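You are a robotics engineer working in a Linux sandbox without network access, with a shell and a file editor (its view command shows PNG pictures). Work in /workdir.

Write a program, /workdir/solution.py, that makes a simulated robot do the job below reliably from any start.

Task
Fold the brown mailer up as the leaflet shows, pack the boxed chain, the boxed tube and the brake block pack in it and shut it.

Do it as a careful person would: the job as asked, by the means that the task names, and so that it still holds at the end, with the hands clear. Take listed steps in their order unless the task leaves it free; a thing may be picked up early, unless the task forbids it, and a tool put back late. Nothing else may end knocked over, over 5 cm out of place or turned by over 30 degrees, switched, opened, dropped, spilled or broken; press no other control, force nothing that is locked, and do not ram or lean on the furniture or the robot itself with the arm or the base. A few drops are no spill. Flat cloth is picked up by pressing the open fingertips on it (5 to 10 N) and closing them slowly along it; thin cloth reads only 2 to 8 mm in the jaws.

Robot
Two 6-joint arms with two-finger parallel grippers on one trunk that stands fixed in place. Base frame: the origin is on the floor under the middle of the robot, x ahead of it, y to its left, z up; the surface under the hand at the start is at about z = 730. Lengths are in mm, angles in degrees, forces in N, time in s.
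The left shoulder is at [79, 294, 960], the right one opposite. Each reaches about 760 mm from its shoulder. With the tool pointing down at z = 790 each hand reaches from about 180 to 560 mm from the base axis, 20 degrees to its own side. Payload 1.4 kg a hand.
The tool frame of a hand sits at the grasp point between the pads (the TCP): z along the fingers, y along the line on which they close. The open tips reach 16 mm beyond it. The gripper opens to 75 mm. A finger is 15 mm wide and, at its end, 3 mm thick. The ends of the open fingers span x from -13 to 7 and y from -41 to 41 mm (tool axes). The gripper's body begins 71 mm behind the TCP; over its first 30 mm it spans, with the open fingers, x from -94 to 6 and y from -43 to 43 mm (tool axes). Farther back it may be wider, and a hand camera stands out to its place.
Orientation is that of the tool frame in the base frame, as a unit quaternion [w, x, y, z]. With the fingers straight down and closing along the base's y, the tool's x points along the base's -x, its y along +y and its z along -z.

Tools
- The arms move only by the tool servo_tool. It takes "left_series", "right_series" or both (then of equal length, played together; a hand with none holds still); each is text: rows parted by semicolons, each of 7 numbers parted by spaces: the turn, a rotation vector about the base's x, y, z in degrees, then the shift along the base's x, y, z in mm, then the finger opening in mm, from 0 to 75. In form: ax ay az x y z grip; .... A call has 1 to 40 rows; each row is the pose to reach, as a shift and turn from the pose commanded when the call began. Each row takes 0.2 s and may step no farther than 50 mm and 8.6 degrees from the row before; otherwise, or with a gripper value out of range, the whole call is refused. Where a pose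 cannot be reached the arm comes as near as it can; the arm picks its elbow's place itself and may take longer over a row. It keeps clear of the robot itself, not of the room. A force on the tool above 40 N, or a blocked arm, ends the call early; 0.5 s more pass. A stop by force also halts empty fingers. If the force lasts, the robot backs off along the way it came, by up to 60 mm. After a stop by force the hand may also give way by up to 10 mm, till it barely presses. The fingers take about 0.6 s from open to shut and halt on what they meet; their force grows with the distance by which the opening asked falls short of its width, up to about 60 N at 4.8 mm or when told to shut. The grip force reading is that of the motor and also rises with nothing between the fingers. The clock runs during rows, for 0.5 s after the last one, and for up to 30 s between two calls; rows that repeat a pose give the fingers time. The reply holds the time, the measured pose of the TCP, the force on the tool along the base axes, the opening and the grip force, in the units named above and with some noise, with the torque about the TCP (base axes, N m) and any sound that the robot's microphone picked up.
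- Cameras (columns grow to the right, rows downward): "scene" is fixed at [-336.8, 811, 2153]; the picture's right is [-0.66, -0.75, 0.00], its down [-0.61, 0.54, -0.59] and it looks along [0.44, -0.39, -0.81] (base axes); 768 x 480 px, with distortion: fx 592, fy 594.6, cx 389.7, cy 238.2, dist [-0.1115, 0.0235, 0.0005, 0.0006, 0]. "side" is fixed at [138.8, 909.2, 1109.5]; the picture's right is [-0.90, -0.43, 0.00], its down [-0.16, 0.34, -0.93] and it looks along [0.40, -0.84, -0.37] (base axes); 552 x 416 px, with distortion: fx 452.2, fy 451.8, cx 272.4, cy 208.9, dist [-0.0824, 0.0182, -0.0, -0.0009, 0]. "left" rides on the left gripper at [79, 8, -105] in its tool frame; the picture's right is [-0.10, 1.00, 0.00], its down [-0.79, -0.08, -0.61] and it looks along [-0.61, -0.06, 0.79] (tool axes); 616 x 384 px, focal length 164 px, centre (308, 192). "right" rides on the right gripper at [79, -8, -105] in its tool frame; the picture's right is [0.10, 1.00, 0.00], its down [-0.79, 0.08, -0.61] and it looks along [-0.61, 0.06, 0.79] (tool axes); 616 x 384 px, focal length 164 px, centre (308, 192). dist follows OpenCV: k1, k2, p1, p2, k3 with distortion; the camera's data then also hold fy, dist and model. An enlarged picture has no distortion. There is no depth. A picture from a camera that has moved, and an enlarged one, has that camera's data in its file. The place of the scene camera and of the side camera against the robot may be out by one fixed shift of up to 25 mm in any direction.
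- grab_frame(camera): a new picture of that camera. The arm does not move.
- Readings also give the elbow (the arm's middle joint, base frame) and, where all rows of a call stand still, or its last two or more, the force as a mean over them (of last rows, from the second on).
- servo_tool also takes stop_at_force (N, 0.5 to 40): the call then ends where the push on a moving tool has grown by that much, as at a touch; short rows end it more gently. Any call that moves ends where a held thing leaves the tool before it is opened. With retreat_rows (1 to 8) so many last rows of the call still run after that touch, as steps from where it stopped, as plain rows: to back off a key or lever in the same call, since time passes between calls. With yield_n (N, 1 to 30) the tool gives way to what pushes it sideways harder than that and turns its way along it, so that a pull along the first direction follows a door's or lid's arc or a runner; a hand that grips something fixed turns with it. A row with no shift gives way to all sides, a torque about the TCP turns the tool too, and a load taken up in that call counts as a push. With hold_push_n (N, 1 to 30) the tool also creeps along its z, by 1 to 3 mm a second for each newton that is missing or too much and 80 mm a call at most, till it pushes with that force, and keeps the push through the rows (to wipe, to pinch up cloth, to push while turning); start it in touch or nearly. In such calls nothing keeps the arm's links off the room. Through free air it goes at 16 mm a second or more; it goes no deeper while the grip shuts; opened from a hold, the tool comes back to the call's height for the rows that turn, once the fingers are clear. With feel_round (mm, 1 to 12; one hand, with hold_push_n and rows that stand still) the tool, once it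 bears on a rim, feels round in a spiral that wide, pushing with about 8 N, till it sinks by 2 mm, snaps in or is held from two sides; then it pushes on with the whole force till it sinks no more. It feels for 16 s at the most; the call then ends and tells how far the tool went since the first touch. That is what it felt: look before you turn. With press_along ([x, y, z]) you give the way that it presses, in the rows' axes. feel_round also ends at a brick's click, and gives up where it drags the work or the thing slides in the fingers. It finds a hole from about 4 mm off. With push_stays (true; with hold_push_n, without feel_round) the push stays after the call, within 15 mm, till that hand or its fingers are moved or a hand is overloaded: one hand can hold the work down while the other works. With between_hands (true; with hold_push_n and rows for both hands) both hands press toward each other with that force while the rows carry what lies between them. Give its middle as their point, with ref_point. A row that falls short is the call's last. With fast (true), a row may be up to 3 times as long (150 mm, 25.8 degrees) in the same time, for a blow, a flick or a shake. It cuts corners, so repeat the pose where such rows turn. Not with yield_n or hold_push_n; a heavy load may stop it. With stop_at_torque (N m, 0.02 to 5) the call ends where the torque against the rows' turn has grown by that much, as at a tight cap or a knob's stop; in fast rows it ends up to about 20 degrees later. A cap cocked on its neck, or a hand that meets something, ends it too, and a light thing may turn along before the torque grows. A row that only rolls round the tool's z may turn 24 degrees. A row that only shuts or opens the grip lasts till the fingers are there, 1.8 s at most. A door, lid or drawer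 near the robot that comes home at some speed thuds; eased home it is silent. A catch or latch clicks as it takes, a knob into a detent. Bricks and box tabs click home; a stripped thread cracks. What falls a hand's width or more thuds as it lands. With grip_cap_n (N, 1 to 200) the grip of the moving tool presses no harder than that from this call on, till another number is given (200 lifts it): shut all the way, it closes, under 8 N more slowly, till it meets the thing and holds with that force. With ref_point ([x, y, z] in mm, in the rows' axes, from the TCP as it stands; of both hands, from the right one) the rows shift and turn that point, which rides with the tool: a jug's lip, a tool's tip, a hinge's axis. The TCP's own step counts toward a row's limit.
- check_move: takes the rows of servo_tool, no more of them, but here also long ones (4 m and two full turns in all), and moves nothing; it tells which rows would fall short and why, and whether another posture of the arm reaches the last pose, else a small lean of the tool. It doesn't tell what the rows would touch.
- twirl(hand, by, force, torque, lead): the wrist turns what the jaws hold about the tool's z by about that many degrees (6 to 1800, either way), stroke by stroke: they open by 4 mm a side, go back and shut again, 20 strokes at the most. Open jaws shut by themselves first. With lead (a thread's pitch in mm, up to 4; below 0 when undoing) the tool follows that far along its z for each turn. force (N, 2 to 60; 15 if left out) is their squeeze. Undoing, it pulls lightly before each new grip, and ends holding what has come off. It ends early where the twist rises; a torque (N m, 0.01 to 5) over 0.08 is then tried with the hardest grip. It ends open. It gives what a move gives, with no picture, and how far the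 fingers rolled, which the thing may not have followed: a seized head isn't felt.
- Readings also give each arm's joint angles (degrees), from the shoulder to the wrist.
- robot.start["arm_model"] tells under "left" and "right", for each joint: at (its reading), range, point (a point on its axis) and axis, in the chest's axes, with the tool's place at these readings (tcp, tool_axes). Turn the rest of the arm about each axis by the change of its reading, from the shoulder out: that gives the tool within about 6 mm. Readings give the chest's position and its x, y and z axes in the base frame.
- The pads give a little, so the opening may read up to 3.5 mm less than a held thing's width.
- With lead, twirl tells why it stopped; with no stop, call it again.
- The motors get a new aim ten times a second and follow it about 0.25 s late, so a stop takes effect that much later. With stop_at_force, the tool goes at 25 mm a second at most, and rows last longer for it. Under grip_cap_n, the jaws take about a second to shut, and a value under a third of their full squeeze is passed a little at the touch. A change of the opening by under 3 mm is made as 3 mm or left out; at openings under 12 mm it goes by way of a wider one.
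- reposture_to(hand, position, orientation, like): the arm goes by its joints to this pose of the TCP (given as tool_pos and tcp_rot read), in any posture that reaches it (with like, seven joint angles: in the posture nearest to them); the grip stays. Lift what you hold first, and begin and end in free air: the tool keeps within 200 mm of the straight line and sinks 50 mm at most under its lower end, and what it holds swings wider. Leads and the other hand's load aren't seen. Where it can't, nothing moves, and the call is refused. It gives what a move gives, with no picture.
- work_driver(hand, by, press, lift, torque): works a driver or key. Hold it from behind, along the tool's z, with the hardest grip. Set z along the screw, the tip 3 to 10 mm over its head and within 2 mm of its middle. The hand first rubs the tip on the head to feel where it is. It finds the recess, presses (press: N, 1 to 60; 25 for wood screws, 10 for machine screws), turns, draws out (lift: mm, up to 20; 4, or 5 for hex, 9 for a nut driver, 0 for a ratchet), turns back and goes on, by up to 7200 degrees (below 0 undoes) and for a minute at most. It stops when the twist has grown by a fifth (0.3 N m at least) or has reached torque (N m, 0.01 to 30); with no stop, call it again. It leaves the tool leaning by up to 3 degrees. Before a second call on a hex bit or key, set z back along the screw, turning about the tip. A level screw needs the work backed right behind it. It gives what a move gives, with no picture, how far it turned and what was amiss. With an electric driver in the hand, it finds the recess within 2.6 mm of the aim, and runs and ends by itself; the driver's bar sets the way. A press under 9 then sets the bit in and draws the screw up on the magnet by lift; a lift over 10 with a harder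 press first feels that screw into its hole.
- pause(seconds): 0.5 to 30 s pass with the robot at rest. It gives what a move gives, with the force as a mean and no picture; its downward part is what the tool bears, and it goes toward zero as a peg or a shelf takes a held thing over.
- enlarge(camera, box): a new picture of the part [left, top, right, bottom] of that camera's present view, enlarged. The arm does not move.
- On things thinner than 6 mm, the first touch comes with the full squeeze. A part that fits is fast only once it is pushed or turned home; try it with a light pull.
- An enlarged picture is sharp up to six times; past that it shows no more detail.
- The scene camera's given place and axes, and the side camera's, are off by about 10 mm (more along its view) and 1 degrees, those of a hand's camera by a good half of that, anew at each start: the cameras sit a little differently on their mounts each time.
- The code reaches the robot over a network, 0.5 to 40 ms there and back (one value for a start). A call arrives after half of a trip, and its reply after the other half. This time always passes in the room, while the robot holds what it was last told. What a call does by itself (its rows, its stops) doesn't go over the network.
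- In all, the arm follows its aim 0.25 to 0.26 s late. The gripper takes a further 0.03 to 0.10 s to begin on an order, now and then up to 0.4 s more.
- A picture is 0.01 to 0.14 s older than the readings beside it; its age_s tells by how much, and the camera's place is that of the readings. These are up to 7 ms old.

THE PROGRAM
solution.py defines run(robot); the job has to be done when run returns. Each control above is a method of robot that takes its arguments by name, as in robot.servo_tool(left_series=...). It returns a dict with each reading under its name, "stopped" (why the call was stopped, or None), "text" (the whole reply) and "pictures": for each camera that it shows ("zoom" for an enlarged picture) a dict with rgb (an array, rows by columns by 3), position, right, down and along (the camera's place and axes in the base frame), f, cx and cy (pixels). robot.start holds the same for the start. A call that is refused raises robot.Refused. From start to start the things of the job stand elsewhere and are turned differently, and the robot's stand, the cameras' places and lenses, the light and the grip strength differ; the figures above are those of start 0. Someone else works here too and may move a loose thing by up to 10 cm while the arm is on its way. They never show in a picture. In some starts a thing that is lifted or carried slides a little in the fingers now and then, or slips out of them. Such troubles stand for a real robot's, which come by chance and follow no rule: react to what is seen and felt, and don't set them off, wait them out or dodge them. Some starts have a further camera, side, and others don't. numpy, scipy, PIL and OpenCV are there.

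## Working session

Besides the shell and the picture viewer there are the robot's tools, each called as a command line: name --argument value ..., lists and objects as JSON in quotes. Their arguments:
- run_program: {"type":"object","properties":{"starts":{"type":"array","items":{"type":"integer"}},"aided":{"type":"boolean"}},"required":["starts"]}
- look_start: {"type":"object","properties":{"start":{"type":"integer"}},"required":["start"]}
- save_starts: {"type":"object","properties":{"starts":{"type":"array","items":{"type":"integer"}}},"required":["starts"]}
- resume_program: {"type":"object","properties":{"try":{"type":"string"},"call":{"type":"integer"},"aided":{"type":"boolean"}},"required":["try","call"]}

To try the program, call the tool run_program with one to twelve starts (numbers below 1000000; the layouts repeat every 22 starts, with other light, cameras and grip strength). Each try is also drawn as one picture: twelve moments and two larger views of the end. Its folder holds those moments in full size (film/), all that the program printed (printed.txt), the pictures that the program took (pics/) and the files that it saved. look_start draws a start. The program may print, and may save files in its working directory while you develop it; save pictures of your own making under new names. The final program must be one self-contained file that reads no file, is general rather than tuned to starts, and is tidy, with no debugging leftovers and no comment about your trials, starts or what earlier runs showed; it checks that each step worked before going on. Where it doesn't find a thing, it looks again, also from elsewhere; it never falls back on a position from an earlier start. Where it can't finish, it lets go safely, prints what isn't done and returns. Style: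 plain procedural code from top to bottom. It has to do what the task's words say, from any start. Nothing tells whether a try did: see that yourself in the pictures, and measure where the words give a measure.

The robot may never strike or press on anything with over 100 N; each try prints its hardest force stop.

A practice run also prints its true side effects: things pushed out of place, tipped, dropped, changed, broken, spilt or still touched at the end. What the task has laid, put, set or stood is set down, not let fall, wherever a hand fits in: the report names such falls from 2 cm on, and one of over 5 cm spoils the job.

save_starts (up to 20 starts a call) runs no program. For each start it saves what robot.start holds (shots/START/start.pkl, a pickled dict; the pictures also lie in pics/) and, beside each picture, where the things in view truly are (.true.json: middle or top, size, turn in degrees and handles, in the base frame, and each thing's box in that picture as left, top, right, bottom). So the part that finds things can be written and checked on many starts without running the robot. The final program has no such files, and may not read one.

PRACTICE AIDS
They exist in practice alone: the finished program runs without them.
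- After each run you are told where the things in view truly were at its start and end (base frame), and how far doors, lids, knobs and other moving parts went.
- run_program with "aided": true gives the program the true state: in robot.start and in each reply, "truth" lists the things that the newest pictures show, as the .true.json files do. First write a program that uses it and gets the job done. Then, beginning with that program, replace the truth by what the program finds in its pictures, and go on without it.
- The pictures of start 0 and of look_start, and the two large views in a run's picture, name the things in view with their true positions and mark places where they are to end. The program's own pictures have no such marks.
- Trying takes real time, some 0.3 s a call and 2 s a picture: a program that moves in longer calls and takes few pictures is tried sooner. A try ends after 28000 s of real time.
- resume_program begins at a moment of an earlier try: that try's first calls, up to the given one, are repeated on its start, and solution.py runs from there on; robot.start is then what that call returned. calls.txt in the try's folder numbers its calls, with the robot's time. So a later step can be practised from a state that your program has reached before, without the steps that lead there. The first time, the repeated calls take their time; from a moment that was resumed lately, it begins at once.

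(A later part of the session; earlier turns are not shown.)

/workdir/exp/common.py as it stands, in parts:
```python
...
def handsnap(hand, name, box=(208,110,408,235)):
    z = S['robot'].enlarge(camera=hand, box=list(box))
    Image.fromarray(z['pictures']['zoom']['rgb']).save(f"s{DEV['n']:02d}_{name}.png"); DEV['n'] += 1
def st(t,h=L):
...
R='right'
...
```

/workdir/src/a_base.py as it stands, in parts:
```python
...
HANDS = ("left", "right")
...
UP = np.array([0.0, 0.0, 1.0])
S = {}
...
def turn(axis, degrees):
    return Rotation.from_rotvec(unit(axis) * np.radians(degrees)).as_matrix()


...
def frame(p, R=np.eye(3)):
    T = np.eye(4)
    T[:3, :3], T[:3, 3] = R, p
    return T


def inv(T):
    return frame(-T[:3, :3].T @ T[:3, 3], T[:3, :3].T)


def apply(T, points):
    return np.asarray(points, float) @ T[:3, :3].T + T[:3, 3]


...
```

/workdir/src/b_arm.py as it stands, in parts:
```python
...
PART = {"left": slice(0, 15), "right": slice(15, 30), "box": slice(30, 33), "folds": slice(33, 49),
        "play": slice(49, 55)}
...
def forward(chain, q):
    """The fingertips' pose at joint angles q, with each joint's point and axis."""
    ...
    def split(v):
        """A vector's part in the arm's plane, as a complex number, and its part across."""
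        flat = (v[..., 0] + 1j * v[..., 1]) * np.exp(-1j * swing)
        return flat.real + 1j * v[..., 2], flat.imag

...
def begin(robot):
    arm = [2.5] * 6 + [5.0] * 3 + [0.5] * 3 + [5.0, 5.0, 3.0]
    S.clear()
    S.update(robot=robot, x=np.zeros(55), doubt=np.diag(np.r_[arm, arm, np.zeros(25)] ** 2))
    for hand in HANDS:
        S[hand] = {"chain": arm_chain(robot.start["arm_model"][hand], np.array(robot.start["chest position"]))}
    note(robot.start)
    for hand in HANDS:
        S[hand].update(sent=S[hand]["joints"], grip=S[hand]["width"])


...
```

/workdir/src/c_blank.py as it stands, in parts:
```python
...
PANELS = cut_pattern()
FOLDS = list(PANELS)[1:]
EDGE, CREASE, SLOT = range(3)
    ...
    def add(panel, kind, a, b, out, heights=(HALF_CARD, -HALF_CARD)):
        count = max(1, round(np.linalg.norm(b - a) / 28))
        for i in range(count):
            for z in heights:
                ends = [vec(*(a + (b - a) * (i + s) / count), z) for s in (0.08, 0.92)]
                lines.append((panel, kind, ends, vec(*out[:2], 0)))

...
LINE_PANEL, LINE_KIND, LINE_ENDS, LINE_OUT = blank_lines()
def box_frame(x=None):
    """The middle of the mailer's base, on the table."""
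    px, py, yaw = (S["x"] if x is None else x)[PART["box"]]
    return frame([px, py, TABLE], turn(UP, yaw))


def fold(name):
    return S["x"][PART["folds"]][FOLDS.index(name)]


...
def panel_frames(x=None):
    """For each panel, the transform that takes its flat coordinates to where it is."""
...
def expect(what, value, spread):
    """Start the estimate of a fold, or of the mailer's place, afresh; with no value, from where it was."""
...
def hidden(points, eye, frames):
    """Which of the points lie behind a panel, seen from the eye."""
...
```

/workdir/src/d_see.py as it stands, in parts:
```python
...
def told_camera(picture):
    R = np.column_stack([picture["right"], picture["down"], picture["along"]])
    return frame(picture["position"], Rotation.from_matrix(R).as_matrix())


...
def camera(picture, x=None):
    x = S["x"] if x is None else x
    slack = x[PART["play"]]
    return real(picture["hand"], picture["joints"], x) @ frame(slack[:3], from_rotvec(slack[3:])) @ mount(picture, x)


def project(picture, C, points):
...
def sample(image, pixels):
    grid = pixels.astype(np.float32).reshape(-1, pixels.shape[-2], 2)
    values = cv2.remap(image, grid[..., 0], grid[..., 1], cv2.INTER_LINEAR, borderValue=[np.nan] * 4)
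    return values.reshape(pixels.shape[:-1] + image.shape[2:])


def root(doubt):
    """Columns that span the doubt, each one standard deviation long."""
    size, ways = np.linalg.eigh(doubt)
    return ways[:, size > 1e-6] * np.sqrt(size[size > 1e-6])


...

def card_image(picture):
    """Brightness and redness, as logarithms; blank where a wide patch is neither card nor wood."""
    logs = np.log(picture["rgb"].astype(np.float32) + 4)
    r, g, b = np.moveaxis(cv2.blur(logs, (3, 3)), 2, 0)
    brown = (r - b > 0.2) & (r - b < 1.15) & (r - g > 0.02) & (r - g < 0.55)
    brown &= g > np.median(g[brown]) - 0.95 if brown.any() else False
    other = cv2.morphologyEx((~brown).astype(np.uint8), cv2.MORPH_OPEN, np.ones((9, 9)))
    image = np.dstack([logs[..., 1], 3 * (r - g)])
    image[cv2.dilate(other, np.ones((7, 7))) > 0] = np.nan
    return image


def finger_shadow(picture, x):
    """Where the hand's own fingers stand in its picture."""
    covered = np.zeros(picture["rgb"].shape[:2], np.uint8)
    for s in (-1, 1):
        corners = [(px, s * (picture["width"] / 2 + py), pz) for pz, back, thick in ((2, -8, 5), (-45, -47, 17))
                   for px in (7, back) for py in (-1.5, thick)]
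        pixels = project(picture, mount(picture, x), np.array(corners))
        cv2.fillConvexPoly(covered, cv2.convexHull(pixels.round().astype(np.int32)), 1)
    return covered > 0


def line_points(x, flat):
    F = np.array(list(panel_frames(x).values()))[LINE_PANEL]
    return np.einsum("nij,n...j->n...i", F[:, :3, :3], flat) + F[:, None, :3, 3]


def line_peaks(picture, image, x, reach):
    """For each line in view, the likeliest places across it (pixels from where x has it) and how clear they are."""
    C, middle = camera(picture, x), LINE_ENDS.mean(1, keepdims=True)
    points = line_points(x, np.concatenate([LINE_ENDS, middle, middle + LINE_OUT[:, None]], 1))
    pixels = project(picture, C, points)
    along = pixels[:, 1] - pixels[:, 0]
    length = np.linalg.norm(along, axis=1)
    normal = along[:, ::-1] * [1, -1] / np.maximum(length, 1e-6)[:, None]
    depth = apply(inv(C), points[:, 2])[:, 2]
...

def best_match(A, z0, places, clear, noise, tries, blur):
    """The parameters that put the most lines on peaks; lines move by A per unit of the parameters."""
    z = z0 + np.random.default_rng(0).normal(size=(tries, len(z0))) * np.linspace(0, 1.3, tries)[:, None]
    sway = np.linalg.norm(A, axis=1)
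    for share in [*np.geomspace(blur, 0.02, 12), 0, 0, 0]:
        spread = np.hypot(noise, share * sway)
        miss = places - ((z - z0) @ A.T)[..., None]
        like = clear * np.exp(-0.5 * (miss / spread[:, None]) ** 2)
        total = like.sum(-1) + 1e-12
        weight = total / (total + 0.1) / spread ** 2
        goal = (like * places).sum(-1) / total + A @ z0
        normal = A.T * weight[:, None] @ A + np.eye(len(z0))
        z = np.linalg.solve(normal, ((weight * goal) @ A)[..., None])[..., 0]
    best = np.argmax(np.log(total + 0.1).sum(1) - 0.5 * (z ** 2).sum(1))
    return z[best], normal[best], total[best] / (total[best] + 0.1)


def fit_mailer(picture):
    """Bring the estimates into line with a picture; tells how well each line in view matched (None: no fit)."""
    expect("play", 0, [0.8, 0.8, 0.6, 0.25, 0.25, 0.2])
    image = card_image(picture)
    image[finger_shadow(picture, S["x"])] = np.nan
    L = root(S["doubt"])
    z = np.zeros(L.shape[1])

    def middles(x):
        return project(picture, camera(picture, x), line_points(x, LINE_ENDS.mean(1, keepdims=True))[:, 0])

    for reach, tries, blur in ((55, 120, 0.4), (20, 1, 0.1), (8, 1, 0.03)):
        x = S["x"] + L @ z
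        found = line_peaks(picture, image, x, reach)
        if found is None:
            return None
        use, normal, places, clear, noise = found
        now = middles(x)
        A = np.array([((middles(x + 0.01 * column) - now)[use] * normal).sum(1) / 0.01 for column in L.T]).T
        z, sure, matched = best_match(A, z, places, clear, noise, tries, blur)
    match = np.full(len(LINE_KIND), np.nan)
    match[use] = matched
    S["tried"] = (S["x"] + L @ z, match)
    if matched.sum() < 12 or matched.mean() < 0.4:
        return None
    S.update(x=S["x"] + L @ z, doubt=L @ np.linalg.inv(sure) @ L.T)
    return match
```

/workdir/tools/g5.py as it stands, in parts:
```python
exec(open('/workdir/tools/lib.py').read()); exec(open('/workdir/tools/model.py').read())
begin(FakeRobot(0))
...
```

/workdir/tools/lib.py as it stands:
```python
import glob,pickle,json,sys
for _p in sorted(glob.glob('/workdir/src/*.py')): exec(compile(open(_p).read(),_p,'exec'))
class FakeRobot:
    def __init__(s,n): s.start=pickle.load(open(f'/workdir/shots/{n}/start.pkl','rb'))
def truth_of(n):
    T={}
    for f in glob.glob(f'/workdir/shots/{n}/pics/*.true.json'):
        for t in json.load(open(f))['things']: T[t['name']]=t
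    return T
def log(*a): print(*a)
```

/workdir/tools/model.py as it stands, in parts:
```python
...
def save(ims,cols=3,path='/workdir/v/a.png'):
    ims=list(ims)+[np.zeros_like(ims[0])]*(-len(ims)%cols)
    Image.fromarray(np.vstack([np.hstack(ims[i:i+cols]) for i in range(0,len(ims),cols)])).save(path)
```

View /workdir/v/a.png

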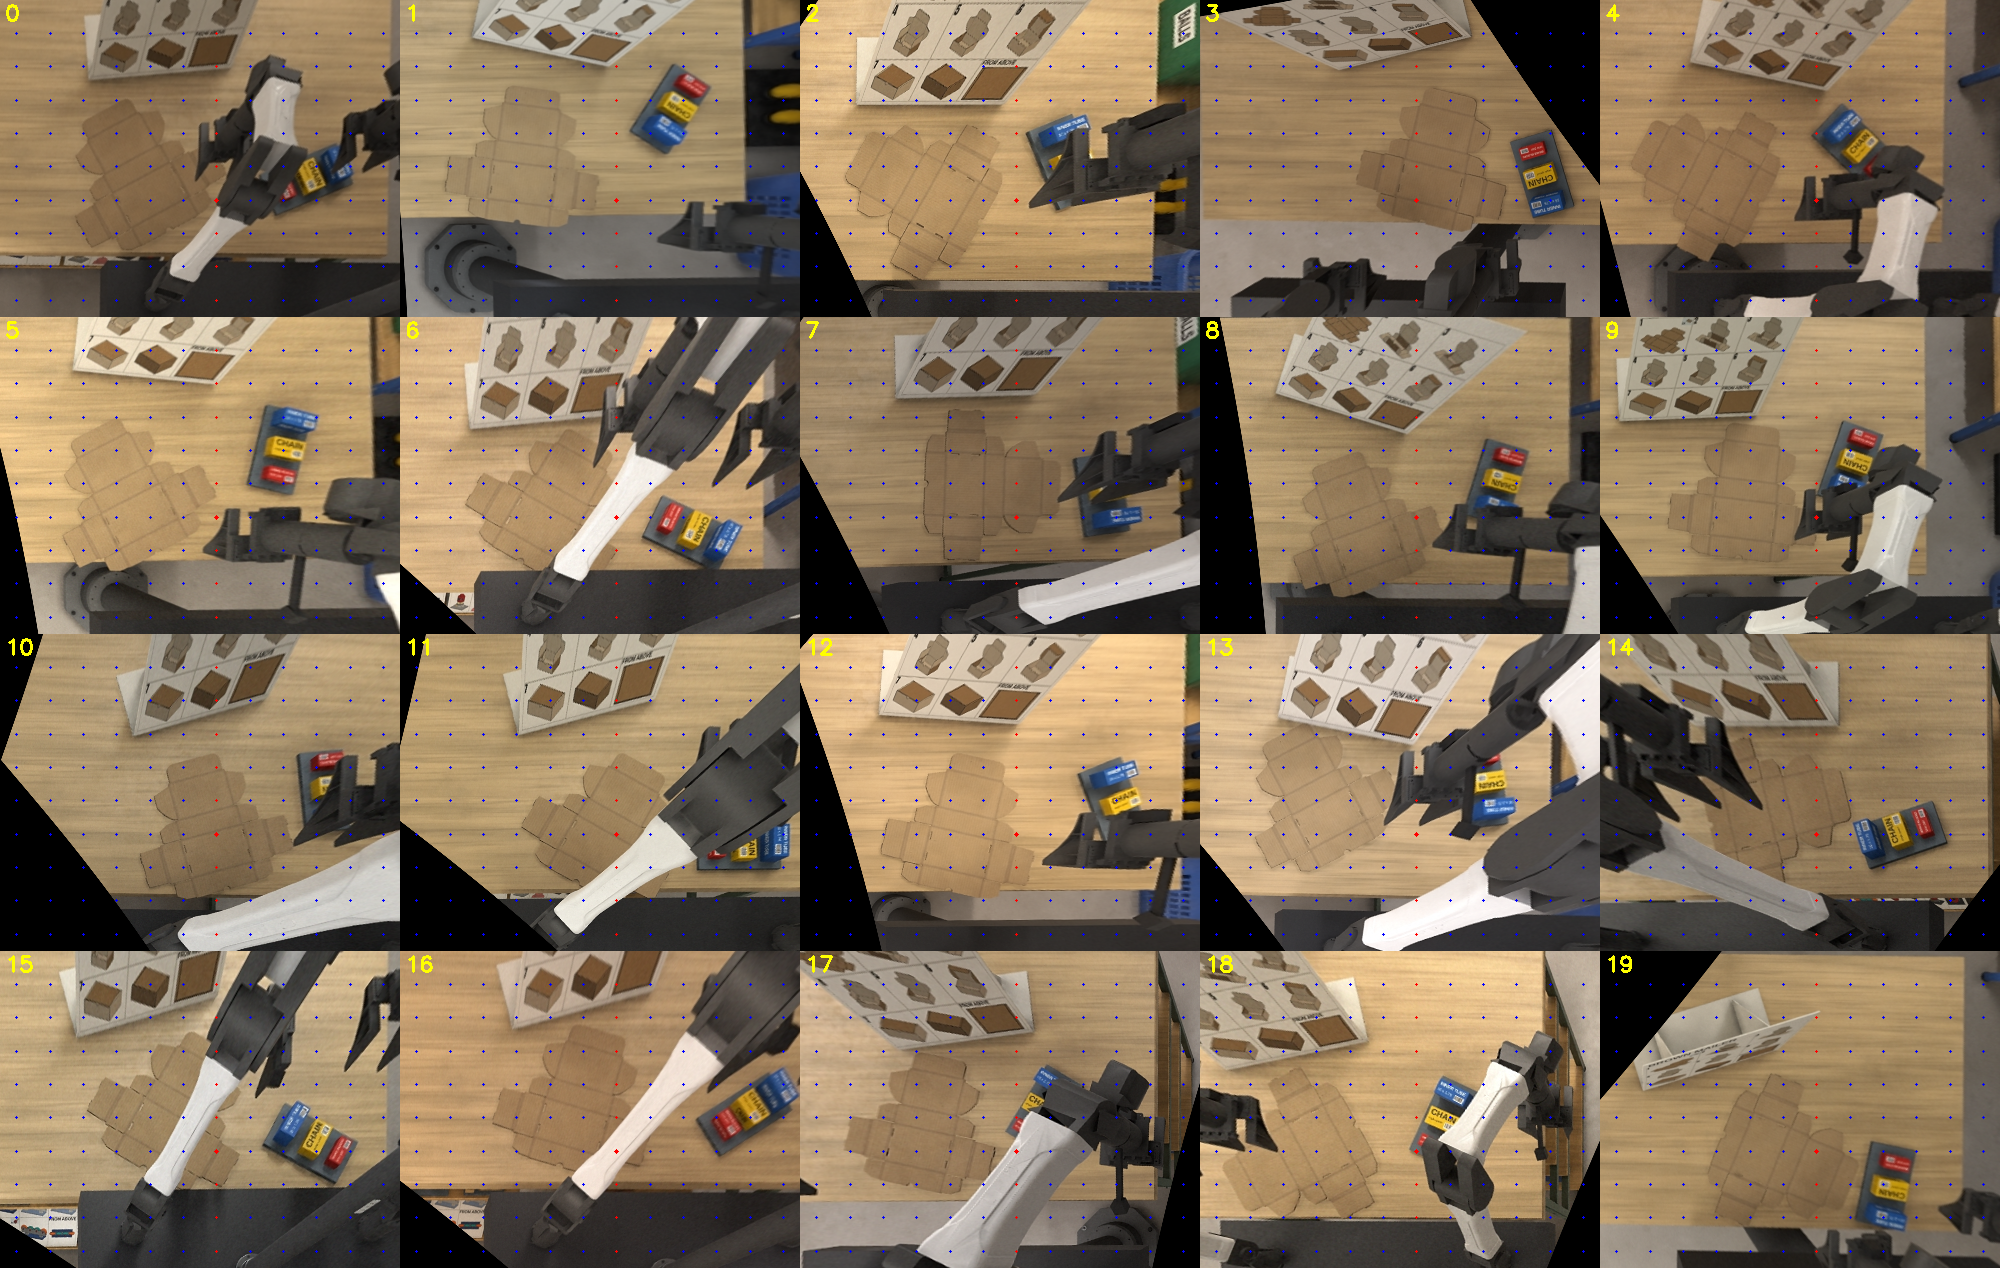

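View /workdir/v/b.png

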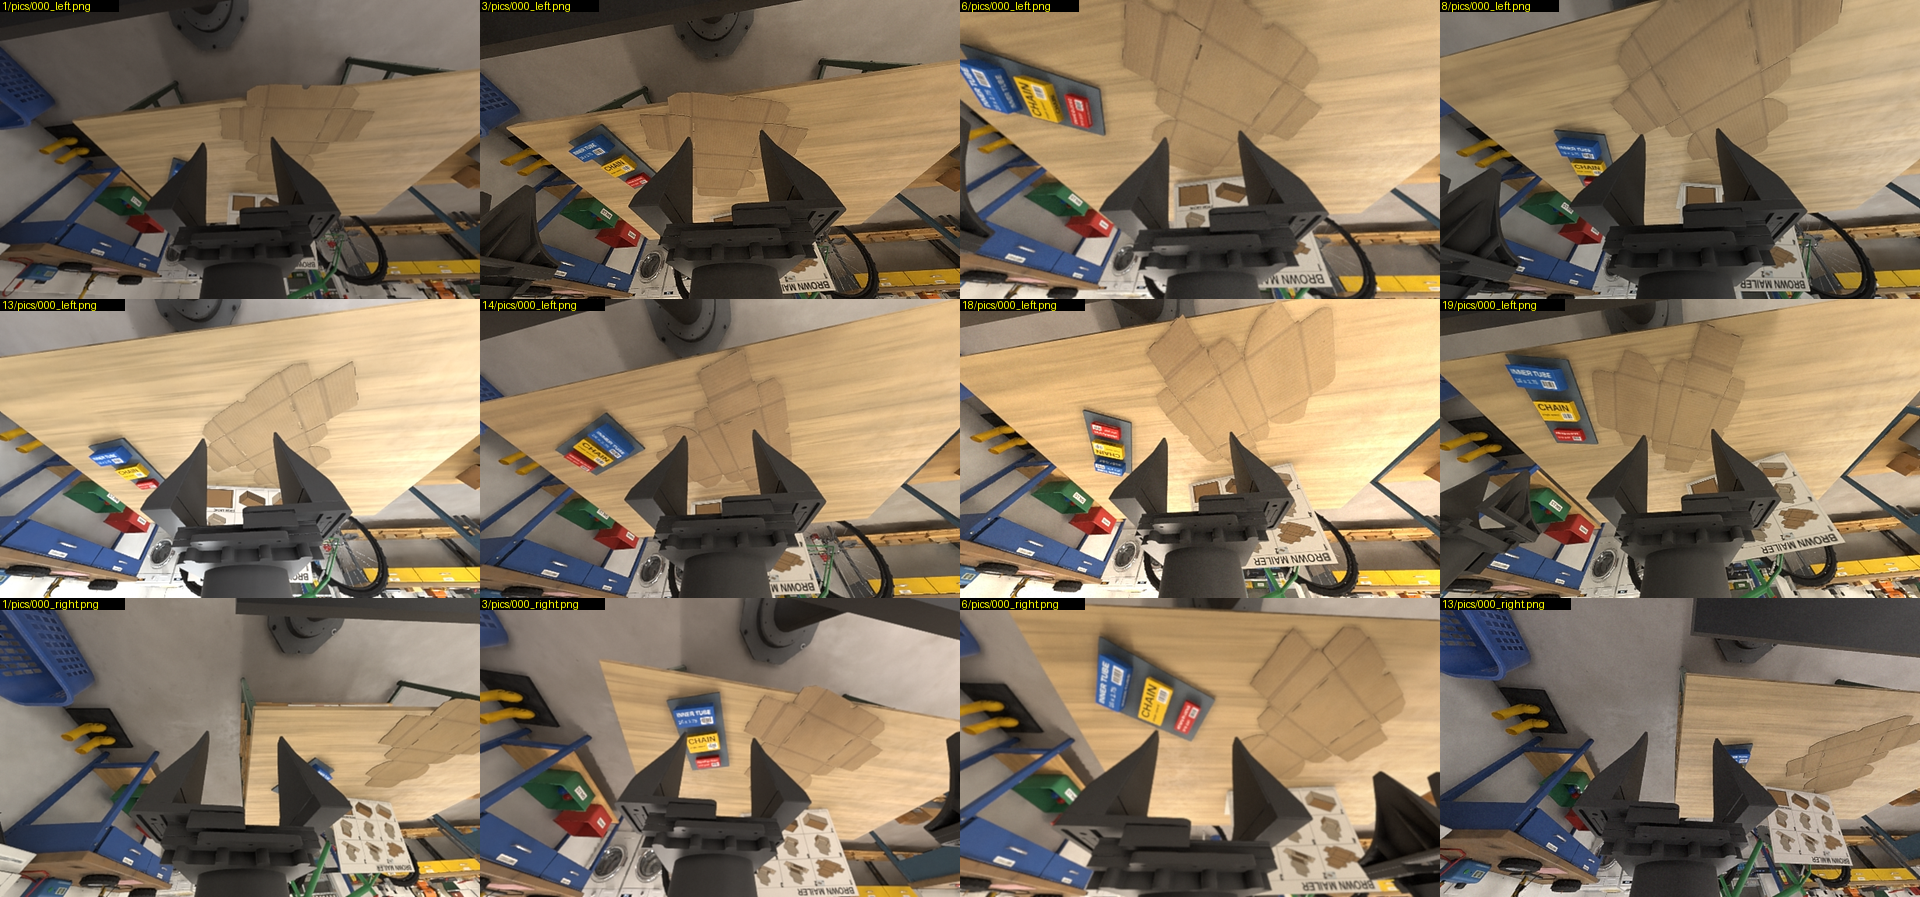

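```bash
cd /workdir
cat > /tmp/t.py <<'E'
exec(open('/workdir/tools/lib.py').read())
print({(k,tuple(t['size'])) for n in range(20) for k,t in truth_of(n).items() if 'size' in t})
fs=sorted(glob.glob('/workdir/runs/*/look*.pkl')); print(len(fs))
P=[FakeRobot(n).start['pictures']['left']['rgb'] for n in (1,13,6)]
for r in ('044','047','049','061','063','070'): P.append(pickle.load(open([f for f in fs if r+'_' in f][-1],'rb'))['p']['rgb'])
T=[]
for rgb in P:
    l=np.log(cv2.GaussianBlur(rgb.astype(np.float32),(0,0),1.5)+4); r,g,b=np.moveaxis(l,2,0)
    brown=(r-b>.2)&(r-g>.02)
    out=[rgb]
    for f,k in ((r-g,900),((r-g)/np.maximum(r-b,.1),900)):
        out.append(np.repeat(np.clip(110+k*(f-np.median(f[brown])),0,255).astype(np.uint8)[...,None],3,2))
    T.append(cv2.resize(np.vstack(out),None,fx=.36,fy=.36,interpolation=cv2.INTER_AREA))
Image.fromarray(np.hstack(T)).save('/workdir/v/a.png')
E
python3 /tmp/t.py
```

```text
{('boxed chain', (88.0, 52.0, 20.0)), ('brake block pack', (74.0, 36.0, 18.0)), ('boxed tube', (92.0, 44.0, 32.0)), ('brown mailer inside', (152.0, 91.0)), ('bicycle spares board', (130.0, 240.0, 9.0)), ('brown mailer', (196.0, 118.0, 3.0))}
91
```

View /workdir/v/a.png

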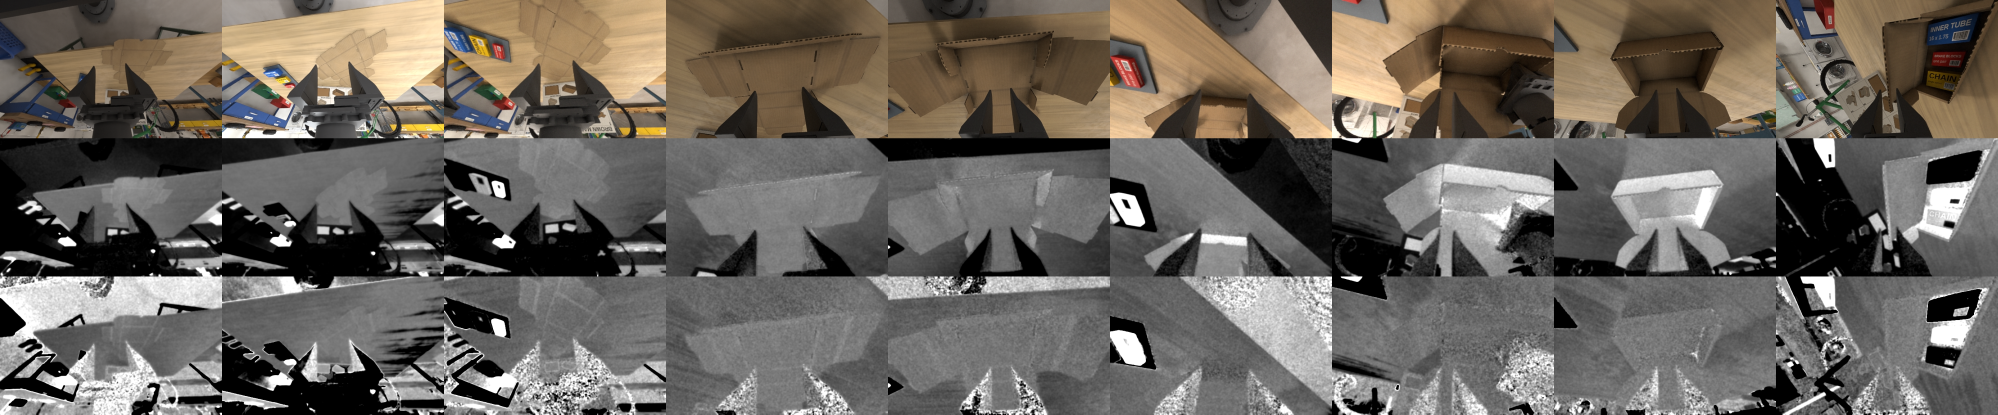

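```bash
cd /workdir; mkdir -p old/ctx6; cp src/*.py exp/common.py old/ctx6/; python3 - <<'E'
s=open('src/d_see.py').read()
a=s.index('def card_image'); b=s.index('def finger_shadow')
s=s[:a]+'''def brown_parts(picture):
    """Where a picture shows card or wood."""
    r, g, b = np.moveaxis(cv2.blur(np.log(picture["rgb"].astype(np.float32) + 4), (3, 3)), 2, 0)
    brown = (r - b > 0.2) & (r - b < 1.15) & (r - g > 0.02) & (r - g < 0.55) | (r > 5.53) & (g - b > 0.08) & (g - b < 0.5)
    return brown & (g > np.median(g[brown]) - 0.95) if brown.any() else brown


'''+s[b:]
s=s.replace('''def line_points(x, flat):''','''def card_image(picture):
    """Brightness and redness, as logarithms; blank where a wide patch is neither card nor wood."""
    logs = np.log(picture["rgb"].astype(np.float32) + 4)
    other = cv2.morphologyEx((~brown_parts(picture)).astype(np.uint8), cv2.MORPH_OPEN, np.ones((9, 9)))
    image = np.dstack([logs[..., 1], 3 * cv2.blur(logs[..., 0] - logs[..., 1], (3, 3))])
    image[(cv2.dilate(other, np.ones((7, 7))) > 0) | finger_shadow(picture, S["x"])] = np.nan
    return image


def line_points(x, flat):''')
a=s.index('def line_peaks'); b=s.index('def best_match')
s=s[:a]+'''def line_middles(picture, x):
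    return project(picture, camera(picture, x), line_points(x, LINE_ENDS).mean(1))


def card_sides(x, eye):
    """For the lines on the mailer's outline, as the eye sees it, the side on which the card lies; 0 for the rest."""
    ends, frames = line_points(x, LINE_ENDS) - eye, panel_frames(x)
    aside = np.cross(ends[:, 1], ends[:, 0])
    aside *= 6 / np.linalg.norm(aside, axis=1, keepdims=True)
    return sum(s * hidden(eye + 9 * (ends.mean(1) + s * aside), eye, frames) for s in (1, -1))


def line_peaks(picture, image, x, reach, wanted):
    """For each line in view, the likeliest places across it (pixels from where x has it) and how clear they are."""
    C, middle = camera(picture, x), LINE_ENDS.mean(1, keepdims=True)
    points = line_points(x, np.concatenate([LINE_ENDS, middle, middle + LINE_OUT[:, None]], 1))
    pixels = project(picture, C, points)
    along = pixels[:, 1] - pixels[:, 0]
    length = np.linalg.norm(along, axis=1)
    normal = along[:, ::-1] * [1, -1] / np.maximum(length, 1e-6)[:, None]
    depth = apply(inv(C), points[:, 2])[:, 2]
    bent = np.abs(np.r_[0, x[PART["folds"]]])[LINE_PANEL] > 25
    band = (LINE_KIND == SLOT) | (LINE_KIND == CREASE) & ~bent
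    scale = np.where(band, np.abs(((pixels[:, 3] - pixels[:, 2]) * normal).sum(1)), picture["f"] / np.maximum(depth, 1))
    covered = hidden(points[:, :2].reshape(-1, 3), C[:3, 3], panel_frames(x)).reshape(-1, 2).any(1)
    double = band & (np.abs(middle[:, 0, 0]) > 150)
    use = np.flatnonzero(wanted & ~covered & ~double & (depth > 40) & (scale > 0.3) & (length > 2)
                         & ~np.isnan(sample(image, pixels[:, :3])).any((1, 2)))
    if not len(use):
        return None
    band, scale = band[use], scale[use]
    step = np.where(band, 0.6 * scale, 0.6)
    offsets = step[:, None] * np.arange(-reach - 10, reach + 11)
    grid = (pixels[use, 0, None, None] + np.linspace(0, 1, 16)[:, None, None] * along[use, None, None]
            + offsets[:, None, :, None] * normal[use, None, None])
    profile = sample(image, grid).mean(1)
    ridge = gaussian_filter1d(profile[..., 0] - np.nanmean(profile[..., 0], 1, keepdims=True), 3.5, 1, order=2, truncate=3.5)
    edge = np.linalg.norm(gaussian_filter1d(profile, 1.3, 1, order=1, truncate=3), axis=-1)
    side = card_sides(x, C[:3, 3])[use, None]
    redder = side * gaussian_filter1d(profile[..., 1], 6, 1, order=1, truncate=2)
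    edge *= np.where(side == 0, 1, np.nan_to_num(redder / 0.002, nan=1).clip(0.01, 1))
    response = np.nan_to_num(np.where(band[:, None], ridge / 0.0012, edge / 0.012))
    response[LINE_KIND[use] == SLOT] /= 4
    before, here, after = response[:, :-2], response[:, 1:-1], response[:, 2:]
    peaks = np.where((here > before) & (here >= after) & (here > 0) & (before * after != 0), here, 0)
    places = offsets[:, 1:-1] + step[:, None] * 0.5 * (before - after) / np.minimum(before - 2 * here + after, -1e-6)
    best = np.argsort(-peaks, 1)[:, :6]
    clear = np.take_along_axis(peaks, best, 1) ** 3
    noise = np.hypot(0.4, scale * np.where((LINE_KIND[use] == CREASE) & ~band, 1.3, 0.45))
    return use, normal[use], np.take_along_axis(places, best, 1).clip(-999, 999), clear / (1 + clear), noise


'''+s[b:]
a=s.index('def fit_mailer')
s=s[:a]+'''def line_sway(picture, x, L):
    """How far each line's middle moves in the picture for each column of L."""
    now = line_middles(picture, x)
    return np.stack([(line_middles(picture, x + 0.01 * column) - now) / 0.01 for column in L.T], -1)


def fit_lines(picture, image, x, doubt, wanted):
    """The estimates and their doubt, brought into line with a picture, and how well each line in view matched."""
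    L = root(doubt)
    z = np.zeros(L.shape[1])
    for reach, tries, blur in ((55, 120, 0.4), (20, 1, 0.1), (8, 1, 0.03)):
        found = line_peaks(picture, image, x + L @ z, reach, wanted)
        if found is None:
            return x, doubt, np.zeros(1)
        use, normal, places, clear, noise = found
        A = np.einsum("nik,ni->nk", line_sway(picture, x + L @ z, L)[use], normal)
        z, sure, matched = best_match(A, z, places, clear, noise, tries, blur)
    return x + L @ z, L @ np.linalg.inv(sure) @ L.T, matched


def outline_scores(picture, image, x, shifts, yaw, gap):
    """For each shift of the mailer, how plainly each piece of its outline parts the redder card from the wood."""
    C = camera(picture, x)
    sides = card_sides(x, C[:3, 3]) * (LINE_ENDS[:, 0, 2] > 0)
    ends = apply(box_frame(x) @ frame(0, turn(UP, yaw)) @ inv(box_frame(x)), line_points(x, LINE_ENDS)[sides != 0])
    pixels = project(picture, C, ends + np.reshape(shifts, (-1, 1, 1, 3)))
    scale = gap * sides[sides != 0] / np.linalg.norm(ends[:, 1] - ends[:, 0], axis=1)
    inward = (pixels[:, :, 1] - pixels[:, :, 0])[..., ::-1] * [1, -1] * scale[:, None]
    red = cv2.blur(np.nan_to_num(image[..., 1], nan=1e4), (5, 5))
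    red[red > 9] = np.nan
    return np.tanh((sample(red, pixels.mean(2) + inward) - sample(red, pixels.mean(2) - inward)) / 0.05)


def search_mailer(picture, image, reach, swing):
    """Estimates and doubt that put the mailer's outline where the picture best shows it, within these bounds."""
    steps = np.arange(-reach, reach + 1, 12.0)
    shifts = np.array([(a, b, 0) for a in steps for b in steps if np.hypot(a, b) < reach + 8])
    yaws = np.arange(-swing, swing + 1, 5.0)
    scores = np.array([np.nansum(outline_scores(picture, image, S["x"], shifts, yaw, 13) - 0.3, 1) for yaw in yaws])
    i, j = np.unravel_index(scores.argmax(), scores.shape)
    found, doubt = S["x"].copy(), S["doubt"].copy()
    found[PART["box"]] += [*shifts[j, :2], yaws[i]]
    ahead = apply(inv(camera(picture)), line_points(found, LINE_ENDS).mean(1))
    use = ahead[:, 2] > 0.5 * np.linalg.norm(ahead, axis=1)
    x = S["x"]
    if S[picture["hand"]]["seen"] or swing == 180:
        x = found
        doubt[PART["box"], PART["box"]] += np.diag([60.0, 60.0, 15.0]) ** 2
    L = root(doubt)
    goal = line_middles(picture, found)
    fit = least_squares(lambda z: np.r_[(line_middles(picture, x + L @ z) - goal)[use].ravel() / 70, z],
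                        np.zeros(L.shape[1]), max_nfev=4)
    return x + L @ fit.x, L @ np.linalg.inv(fit.jac.T @ fit.jac) @ L.T


def merit(picture, image, x, matched):
    """Above 0 where enough lines match, and the outline runs between card and wood."""
    outline = outline_scores(picture, image, x, np.zeros(3), 0, 7)
    return min(matched.sum() / (len(matched) + 6) - 0.45, (np.nansum(outline) + 2) / (np.isfinite(outline).sum() + 3) - 0.5)


def fit_mailer(picture, reach=108, swing=30, wanted=True):
    """Bring the estimates into line with a picture, searching wider if need be; tells whether they fit."""
    expect("play", 0, [0.8, 0.8, 0.6, 0.25, 0.25, 0.2])
    image, fits = card_image(picture), []
    for wide in (False, True):
        start = search_mailer(picture, image, reach, swing) if wide else (S["x"], S["doubt"])
        x, doubt, matched = fit_lines(picture, image, *start, wanted)
        fits.append((merit(picture, image, x, matched) - 0.03 * wide, x, doubt))
        if fits[0][0] > 0.17 and S[picture["hand"]]["seen"]:
            break
    best, x, doubt = max(fits, key=lambda fit: fit[0])
    if best > 0:
        S.update(x=x, doubt=doubt)
        S[picture["hand"]]["seen"] = True
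    return best > 0
'''
open('src/d_see.py','w').write(s)
s=open('src/b_arm.py').read()
s=s.replace('''S[hand].update(sent=S[hand]["joints"], grip=S[hand]["width"])''','''S[hand].update(sent=S[hand]["joints"], grip=S[hand]["width"], seen=False)''')
open('src/b_arm.py','w').write(s)
E
cat > tools/t7.py <<'E'
exec(open('/workdir/tools/lib.py').read())
import warnings; warnings.simplefilter('ignore')
m0=merit; R=[]
def merit(p,im,x,m):
    o=outline_scores(p,im,x,np.zeros(3),0,7); R.append(f'{m.sum():.0f}/{len(m)} o{np.nansum(o):.0f}/{np.isfinite(o).sum()} {x[30:33].round()}'); return m0(p,im,x,m)
for n in range(20):
    r=FakeRobot(n); begin(r); p=dict(r.start['pictures']['left']); q=S['left']['joints']
    p.update(hand='left',joints=q,width=75,mount=inv(forward(S['left']['chain'],q)[0])@told_camera(p))
    expect('box',[410,150,-90],[5,5,2]); t=time.time(); R.clear(); ok=fit_mailer(p,240,180); m=truth_of(n)['brown mailer']
    print(n,ok,R,m['centre'][:2],m['yaw'],round(time.time()-t,1))
E
python3 tools/t7.py
```

```text
0 True ['21/100 o2/35 [408. 150. -90.]', '94/120 o35/40 [398. 268. -62.]'] [407.0, 270.0] -61.0 4.6
1 True ['31/95 o7/45 [410. 149. -91.]', '81/110 o34/42 [446. 298. -97.]'] [434.0, 298.0] -98.0 4.5
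2 True ['19/111 o5/44 [410. 148. -89.]', '84/115 o33/44 [418. 215. -31.]'] [410.0, 222.0] -29.0 4.4
3 True ['39/126 o6/47 [407. 154. -92.]', '78/101 o33/38 [ 393.    7. -102.]'] [404.0, -5.0] -103.0 4.6
4 True ['16/105 o-0/43 [411. 150. -90.]', '92/113 o38/41 [408. 225. -29.]'] [406.0, 233.0] -27.0 4.5
5 True ['23/115 o11/42 [410. 147. -89.]', '96/130 o37/42 [437. 259. -64.]'] [418.0, 254.0] -63.0 4.6
6 True ['19/111 o10/40 [409. 151. -90.]', '76/108 o31/39 [ 354.  222. -120.]'] [364.0, 220.0] -120.0 5.1
7 True ['34/105 o12/40 [415. 150. -90.]', '77/99 o30/39 [ 459.  147. -181.]'] [472.0, 129.0] 177.0 5.2
8 True ['21/107 o2/37 [417. 149. -88.]', '79/105 o29/34 [278. 135. -66.]'] [297.0, 132.0] -70.0 5.7
9 True ['85/107 o38/45 [409. 157. -94.]', '85/107 o39/45 [405. 191. -97.]'] [405.0, 189.0] -97.0 6.5
10 True ['25/116 o3/41 [411. 151. -90.]', '78/98 o30/36 [374.  16. -75.]'] [368.0, 15.0] -74.0 5.2
11 True ['17/111 o3/46 [409. 147. -90.]', '88/110 o40/46 [ 364.   94. -115.]'] [359.0, 89.0] -120.0 5.5
12 True ['89/121 o40/46 [403. 156. -94.]', '90/120 o40/46 [ 376.  164. -102.]'] [353.0, 157.0] -103.0 5.4
13 True ['17/108 o0/41 [413. 150. -91.]', '84/114 o26/37 [470. 254. -61.]'] [467.0, 256.0] -61.0 4.9
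14 True ['23/114 o1/41 [409. 151. -90.]', '75/96 o31/39 [ 457.  180. -164.]'] [473.0, 173.0] -167.0 5.4
15 True ['19/111 o9/38 [412. 147. -89.]', '92/109 o39/46 [ 430.  167. -121.]'] [417.0, 172.0] -120.0 5.7
16 True ['70/87 o36/43 [413. 157. -97.]', '71/87 o36/43 [ 437.  169. -103.]'] [445.0, 162.0] -106.0 7.2
17 True ['46/107 o9/39 [411. 155. -95.]', '75/94 o39/45 [ 444.  292. -102.]'] [447.0, 290.0] -102.0 5.6
18 True ['12/96 o7/41 [413. 151. -91.]', '94/123 o40/47 [408. 270.  29.]'] [405.0, 272.0] 28.0 7.1
19 True ['19/105 o3/43 [412. 149. -90.]', '102/128 o37/46 [ 405.  179. -201.]'] [419.0, 173.0] 159.0 5.2
```

```bash
cd /workdir; python3 - <<'E'
s=open('src/d_see.py').read()
s=s.replace('''if S[picture["hand"]]["seen"] or swing == 180:''','''if S[picture["hand"]]["seen"] or not S[other(picture["hand"])]["seen"]:''')
s=s.replace('''    other = cv2.morphologyEx((~brown_parts''','''    foreign = cv2.morphologyEx((~brown_parts''').replace('cv2.dilate(other,','cv2.dilate(foreign,')
open('src/d_see.py','w').write(s)
s=open('src/a_base.py').read()
s+='''

def other(hand):
    return HANDS[hand == "left"]
'''
open('src/a_base.py','w').write(s)
E
cat > tools/t8.py <<'E'
exec(open('/workdir/tools/lib.py').read())
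import warnings; warnings.simplefilter('ignore')
m0=merit; R=[]
def merit(p,im,x,m):
    o=outline_scores(p,im,x,np.zeros(3),0,7); v=m0(p,im,x,m); R.append(f'{m.sum():.0f}/{len(m)} o{np.nansum(o):.0f}/{np.isfinite(o).sum()} {v:.2f}'); return v
ab=lambda k:''.join(w[0] for w in k.split())
for f in sorted(sum((glob.glob(f'/workdir/runs/{a}*/look*.pkl') if '/' not in a else glob.glob(f'/workdir/runs/{a}') for a in sys.argv[1:]),[])):
    d=pickle.load(open(f,'rb')); begin(FakeRobot(0)); p=d['p']; h=p['hand']
    if 'knots' in d['chain']: S[h]['chain']=d['chain']
    S.update(x=d['x'].copy(),doubt=d['doubt'].copy()); S['left']['seen']=S['right']['seen']=True
    R.clear(); ok=fit_mailer(p); T=d['truth']; m=T.get('brown mailer',{'centre':[0,0],'yaw':0})
    bad={ab(n):(round(fold(n)),round(T[n]['now'])) for n in FOLDS if n in T and T[n]['call']>=d['call']-1 and abs(T[n]['now']-fold(n))>5}
    print(f[14:17],f[-7:-4],ok,R,(S['x'][30:33]-[*m['centre'][:2],m['yaw']]).round(),bad)
E
python3 tools/t8.py 04[479] 05 06 07 2>&1 | tr -d "'" | tail -70
```

```text
044 001 True [78/107 o22/42 0.04, 78/107 o22/42 0.04] [-4. -2.  0.] {}
044 002 True [84/108 o29/37 0.27] [-5. -3. -0.] {}
044 003 True [77/104 o23/38 0.12, 77/104 o23/38 0.12] [-5. -1.  0.] {}
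047 001 True [86/109 o25/33 0.25] [-6. -2.  0.] {}
047 002 True [83/103 o23/32 0.23] [-5. -2. -0.] {}
047 003 True [83/104 o28/34 0.30] [-5. -2.  0.] {}
047 004 True [79/100 o24/30 0.28] [-4. -0.  1.] {}
047 005 True [82/101 o25/34 0.24] [-4. -1.  1.] {}
047 006 True [88/108 o27/33 0.31] [-4. -1. -0.] {}
049 001 True [75/100 o26/30 0.26] [-3. -4. -0.] {}
049 002 True [50/71 o22/23 0.20] [-4. -4. -0.] {}
049 003 True [71/93 o30/32 0.27] [-4. -4. -0.] {}
049 004 True [80/103 o30/40 0.25] [-3. -4. -0.] {}
049 005 True [66/91 o29/36 0.23] [-3. -3. -0.] {}
049 006 True [50/71 o24/26 0.20] [-3. -3. -0.] {}
049 007 True [37/60 o22/25 0.11, 36/59 o23/26 0.11] [-3. -3. -0.] {}
049 008 True [40/67 o27/31 0.09, 38/64 o27/31 0.09] [-3. -3. -0.] {}
049 009 True [29/43 o5/5 0.13, 21/72 o13/23 -0.18] [-3. -3. -0.] {}
051 001 True [67/90 o22/27 0.25] [-5. -4.  0.] {}
052 001 True [64/91 o23/26 0.21] [-7. -3.  1.] {}
052 002 True [52/80 o21/23 0.16, 52/82 o23/23 0.14] [-8. -5.  0.] {rbe: (93, 88)}
054 001 True [61/87 o23/25 0.20] [-4. -3.  1.] {}
055 001 True [64/87 o24/24 0.24] [-3. -3.  1.] {}
057 001 True [28/42 o13/18 0.14, 28/45 o14/17 0.10] [-5. -3.  0.] {}
058 001 True [40/64 o11/16 0.12, 35/77 o5/24 -0.25] [-2. -2. -0.] {bw: (89, 43)}
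058 002 True [55/77 o21/21 0.22] [-4. -0.  1.] {bw: (81, 34)}
061 001 True [52/78 o25/28 0.17] [-3. -2.  0.] {low: (49, 38)}
062 001 True [52/64 o25/27 0.29] [-2. -3.  1.] {}
062 002 True [45/59 o24/30 0.25] [-3. -4.  1.] {lwt: (81, 70), liw: (98, 106)}
063 001 True [48/63 o26/30 0.25] [-3. -2.  1.] {}
065 001 False [12/66 o-2/34 -0.49, 17/59 o7/32 -0.24] [ 20. 151.  -8.] {l: (-4, 54), tf: (0, -33), lwt: (81, 93), liw: (98, 86), llw: (4, -13), rwt: (80, 94), riw: (97, 85)}
065 002 False [16/74 o-3/34 -0.51, 25/64 o20/41 -0.09] [ 20. 151.  -8.] {l: (0, 54), tf: (0, -33), lwt: (81, 93), liw: (98, 86), llw: (88, -13), rwt: (80, 94), riw: (97, 85), rlw: (5, -12)}
065 003 False [14/63 o-8/30 -0.69, 9/61 o7/33 -0.31] [ 24. 177. -16.] {l: (0, 54), tf: (0, -34), lwt: (81, 93), liw: (98, 86), llw: (88, -13), rwt: (80, 94), rlw: (88, -12)}
065 004 False [18/99 o-5/38 -0.57, 7/37 o0/11 -0.34] [ 24. 177. -16.] {l: (0, 54), tf: (52, -34), lwt: (81, 93), liw: (98, 86), llw: (88, -13), rwt: (80, 94), rlw: (88, -12)}
066 001 True [38/50 o22/27 0.23] [-2. -1.  1.] {}
066 002 True [21/63 o12/30 -0.14, 38/62 o37/40 0.11] [-3.  8.  1.] {llw: (83, 73)}
066 003 True [25/60 o10/33 -0.16, 45/83 o30/39 0.05] [-9.  7.  5.] {llw: (82, 73)}
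066 004 False [27/68 o9/28 -0.16, 27/68 o14/25 -0.08] [-19.  10. -31.] {tf: (52, 0), llw: (81, 73), rlw: (94, 0)}
067 001 True [40/55 o22/27 0.20] [-2. -1.  2.] {llw: (79, 86)}
068 001 True [43/55 o24/28 0.25] [-2. -1.  1.] {llw: (78, 86)}
068 002 True [42/55 o22/26 0.23] [-2. -3.  0.] {llw: (76, 86)}
069 001 True [55/78 o21/25 0.20] [-2. -2.  0.] {llw: (76, 86)}
070 001 True [42/58 o22/26 0.21] [-1. -0.  1.] {}
070 002 True [41/55 o24/28 0.22] [-1. -0.  1.] {}
070 003 True [60/85 o17/23 0.21] [-3. -1.  1.] {tf: (51, 42)}
072 001 False [31/49 o7/27 -0.19, 15/40 o20/39 -0.13] [0. 0. 0.] {l: (38, 6), tf: (89, 100)}
073 001 True [32/53 o7/26 -0.20, 39/60 o27/46 0.08] [ 16. -31.  -1.] {l: (28, 16)}
075 001 True [39/55 o20/24 0.19] [-1. -1.  0.] {}
075 002 True [31/47 o16/23 0.14, 31/43 o17/21 0.19] [-1. -1.  2.] {l: (34, 27)}
076 001 True [36/54 o30/32 0.15, 32/62 o27/30 0.02] [-1. -1. -0.] {}
077 001 True [17/44 o2/25 -0.36, 13/21 o11/15 0.03] [ 53. -21. -26.] {l: (29, 1)}
078 001 True [39/53 o19/23 0.22] [-1. -1.  1.] {}
078 002 True [62/90 o18/25 0.19] [-3.  0.  0.] {tf: (50, 42)}
078 003 True [41/54 o33/37 0.23] [-4. -2. -1.] {}
```

```bash
cd /workdir; cat >> src/d_see.py <<'E'


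def lines_of(names):
    """Which lines lie on these panels or on those that hang on them."""
    family = set(names)
    for name, (parent, *_) in PANELS.items():
        if parent in family:
            family.add(name)
    return np.array([name in family for name in PANELS])[LINE_PANEL]


def scan_fold(picture, name, low, high):
    """Try a fold at every angle between these, and expect it at the one that the picture bears out best."""
    image, x, wanted = card_image(picture), S["x"].copy(), lines_of([name])
    angles, scores = np.arange(low, high + 1, 2.0), []
    for angle in angles:
        x[PART["folds"].start + FOLDS.index(name)] = angle
        found = line_peaks(picture, image, x, 8, wanted)
        places, clear, noise = found[2:] if found else (np.zeros((0, 1)), 0, np.zeros(0))
        scores.append(((clear * np.exp(-0.5 * (places / (noise[:, None] + 1)) ** 2)).max(1) - 0.3).sum())
    expect(name, angles[np.argmax(scores - 0.01 * np.abs(angles - fold(name)))], 3)
E
cat > tools/t9.py <<'E'
exec(open('/workdir/tools/lib.py').read())
import warnings; warnings.simplefilter('ignore')
ab=lambda k:''.join(w[0] for w in k.split())
for f in sorted(sum((glob.glob(f'/workdir/runs/{a}*/look*.pkl') if '/' not in a else glob.glob(f'/workdir/runs/{a}') for a in sys.argv[1:]),[])):
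    d=pickle.load(open(f,'rb')); begin(FakeRobot(0)); p=d['p']; h=p['hand']
    if 'knots' in d['chain']: S[h]['chain']=d['chain']
    S.update(x=d['x'].copy(),doubt=d['doubt'].copy()); S['left']['seen']=S['right']['seen']=True
    if not fit_mailer(p): continue
    T=d['truth']; x,D=S['x'].copy(),S['doubt'].copy(); out=[]; good=0; t=time.time()
    for n in FOLDS:
        if n in T and T[n]['call']>=d['call']-1 and 'top' not in n and 'inner' not in n:
            S.update(x=x.copy(),doubt=D.copy()); expect(n,45,3); scan_fold(p,n,-4,120)
            if abs(fold(n)-T[n]['now'])>4: out.append(f"{ab(n)} {fold(n):.0f}/{T[n]['now']:.0f}")
            else: good+=1
    print(f[14:17],f[-7:-4],good,out,round(time.time()-t,1))
E
python3 tools/t9.py 04[0-7] 06[1-3] 06[89] 07 2>&1 | tr -d "'" | tail -70
```

```text
040 001 9 [] 7.4
040 002 9 [] 7.1
040 003 9 [] 8.3
040 004 7 [rbe 44/0] 6.7
042 001 8 [lbe 36/30] 6.7
043 001 6 [lbe 24/30, rbe 44/1] 5.9
043 002 9 [] 7.3
043 003 9 [] 8.2
044 001 9 [] 7.6
044 002 9 [] 7.6
044 003 7 [lfe 4/-0, lbe 0/91] 7.1
045 001 9 [] 7.4
045 002 9 [] 7.2
045 003 9 [] 7.0
045 004 9 [] 6.6
045 005 9 [] 6.6
046 001 9 [] 6.9
046 002 8 [rbe 10/91] 7.1
046 003 7 [lbe 0/90, rbe 10/91] 7.2
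046 004 7 [lbe 94/90, rbe 10/91] 7.3
047 001 8 [] 6.7
047 002 8 [] 6.7
047 003 8 [] 6.3
047 004 6 [lbe 32/90, rbe 28/93] 6.0
047 005 8 [] 6.7
047 006 8 [] 6.9
061 001 2 [fw 64/85, lfe 38/91, lbe -2/91, low 78/38, rlw 22/1] 5.6
062 001 2 [fw 68/86, lfe 82/88, llw 36/3, rfe 62/90, rbe 46/90, rlw 34/0] 6.4
062 002 4 [fw 68/87, tf 44/1, lfe 78/90, rfe 116/90] 6.7
063 001 3 [fw 68/89, tf 44/1, lfe 74/90, rfe 34/90, rlw 6/0] 6.4
068 001 4 [fw 52/90, tf 10/0, llw 42/86] 6.1
068 002 4 [fw 52/90, tf 14/0, lfe 52/90, rlw 78/82] 6.8
069 001 5 [fw 80/90, llw 56/86, rfe 80/90] 6.8
070 001 4 [fw 52/90, tf 54/0, llw 84/92] 6.0
070 002 5 [fw 52/90, tf 62/0] 6.1
070 003 3 [tf 50/42, low 84/90, llw 62/92, rlw 84/90] 6.1
073 001 3 [fw 82/90, l 28/16, llw 64/92, rlw 98/90] 6.3
075 001 5 [fw 52/90, tf 44/89] 5.2
075 002 2 [fw 52/90, l 40/27, tf 68/83, llw 30/92, rlw 82/90] 4.9
076 001 7 [] 5.8
077 001 3 [fw 70/90, l 28/1, tf 22/89, llw 44/92] 5.3
078 001 3 [fw 52/90, l 90/-1, tf 8/0, llw 74/91] 5.8
078 002 2 [fw 84/90, tf 50/42, low 84/90, llw -4/91, rlw 84/90] 6.0
078 003 7 [rfe 44/90] 6.7
```

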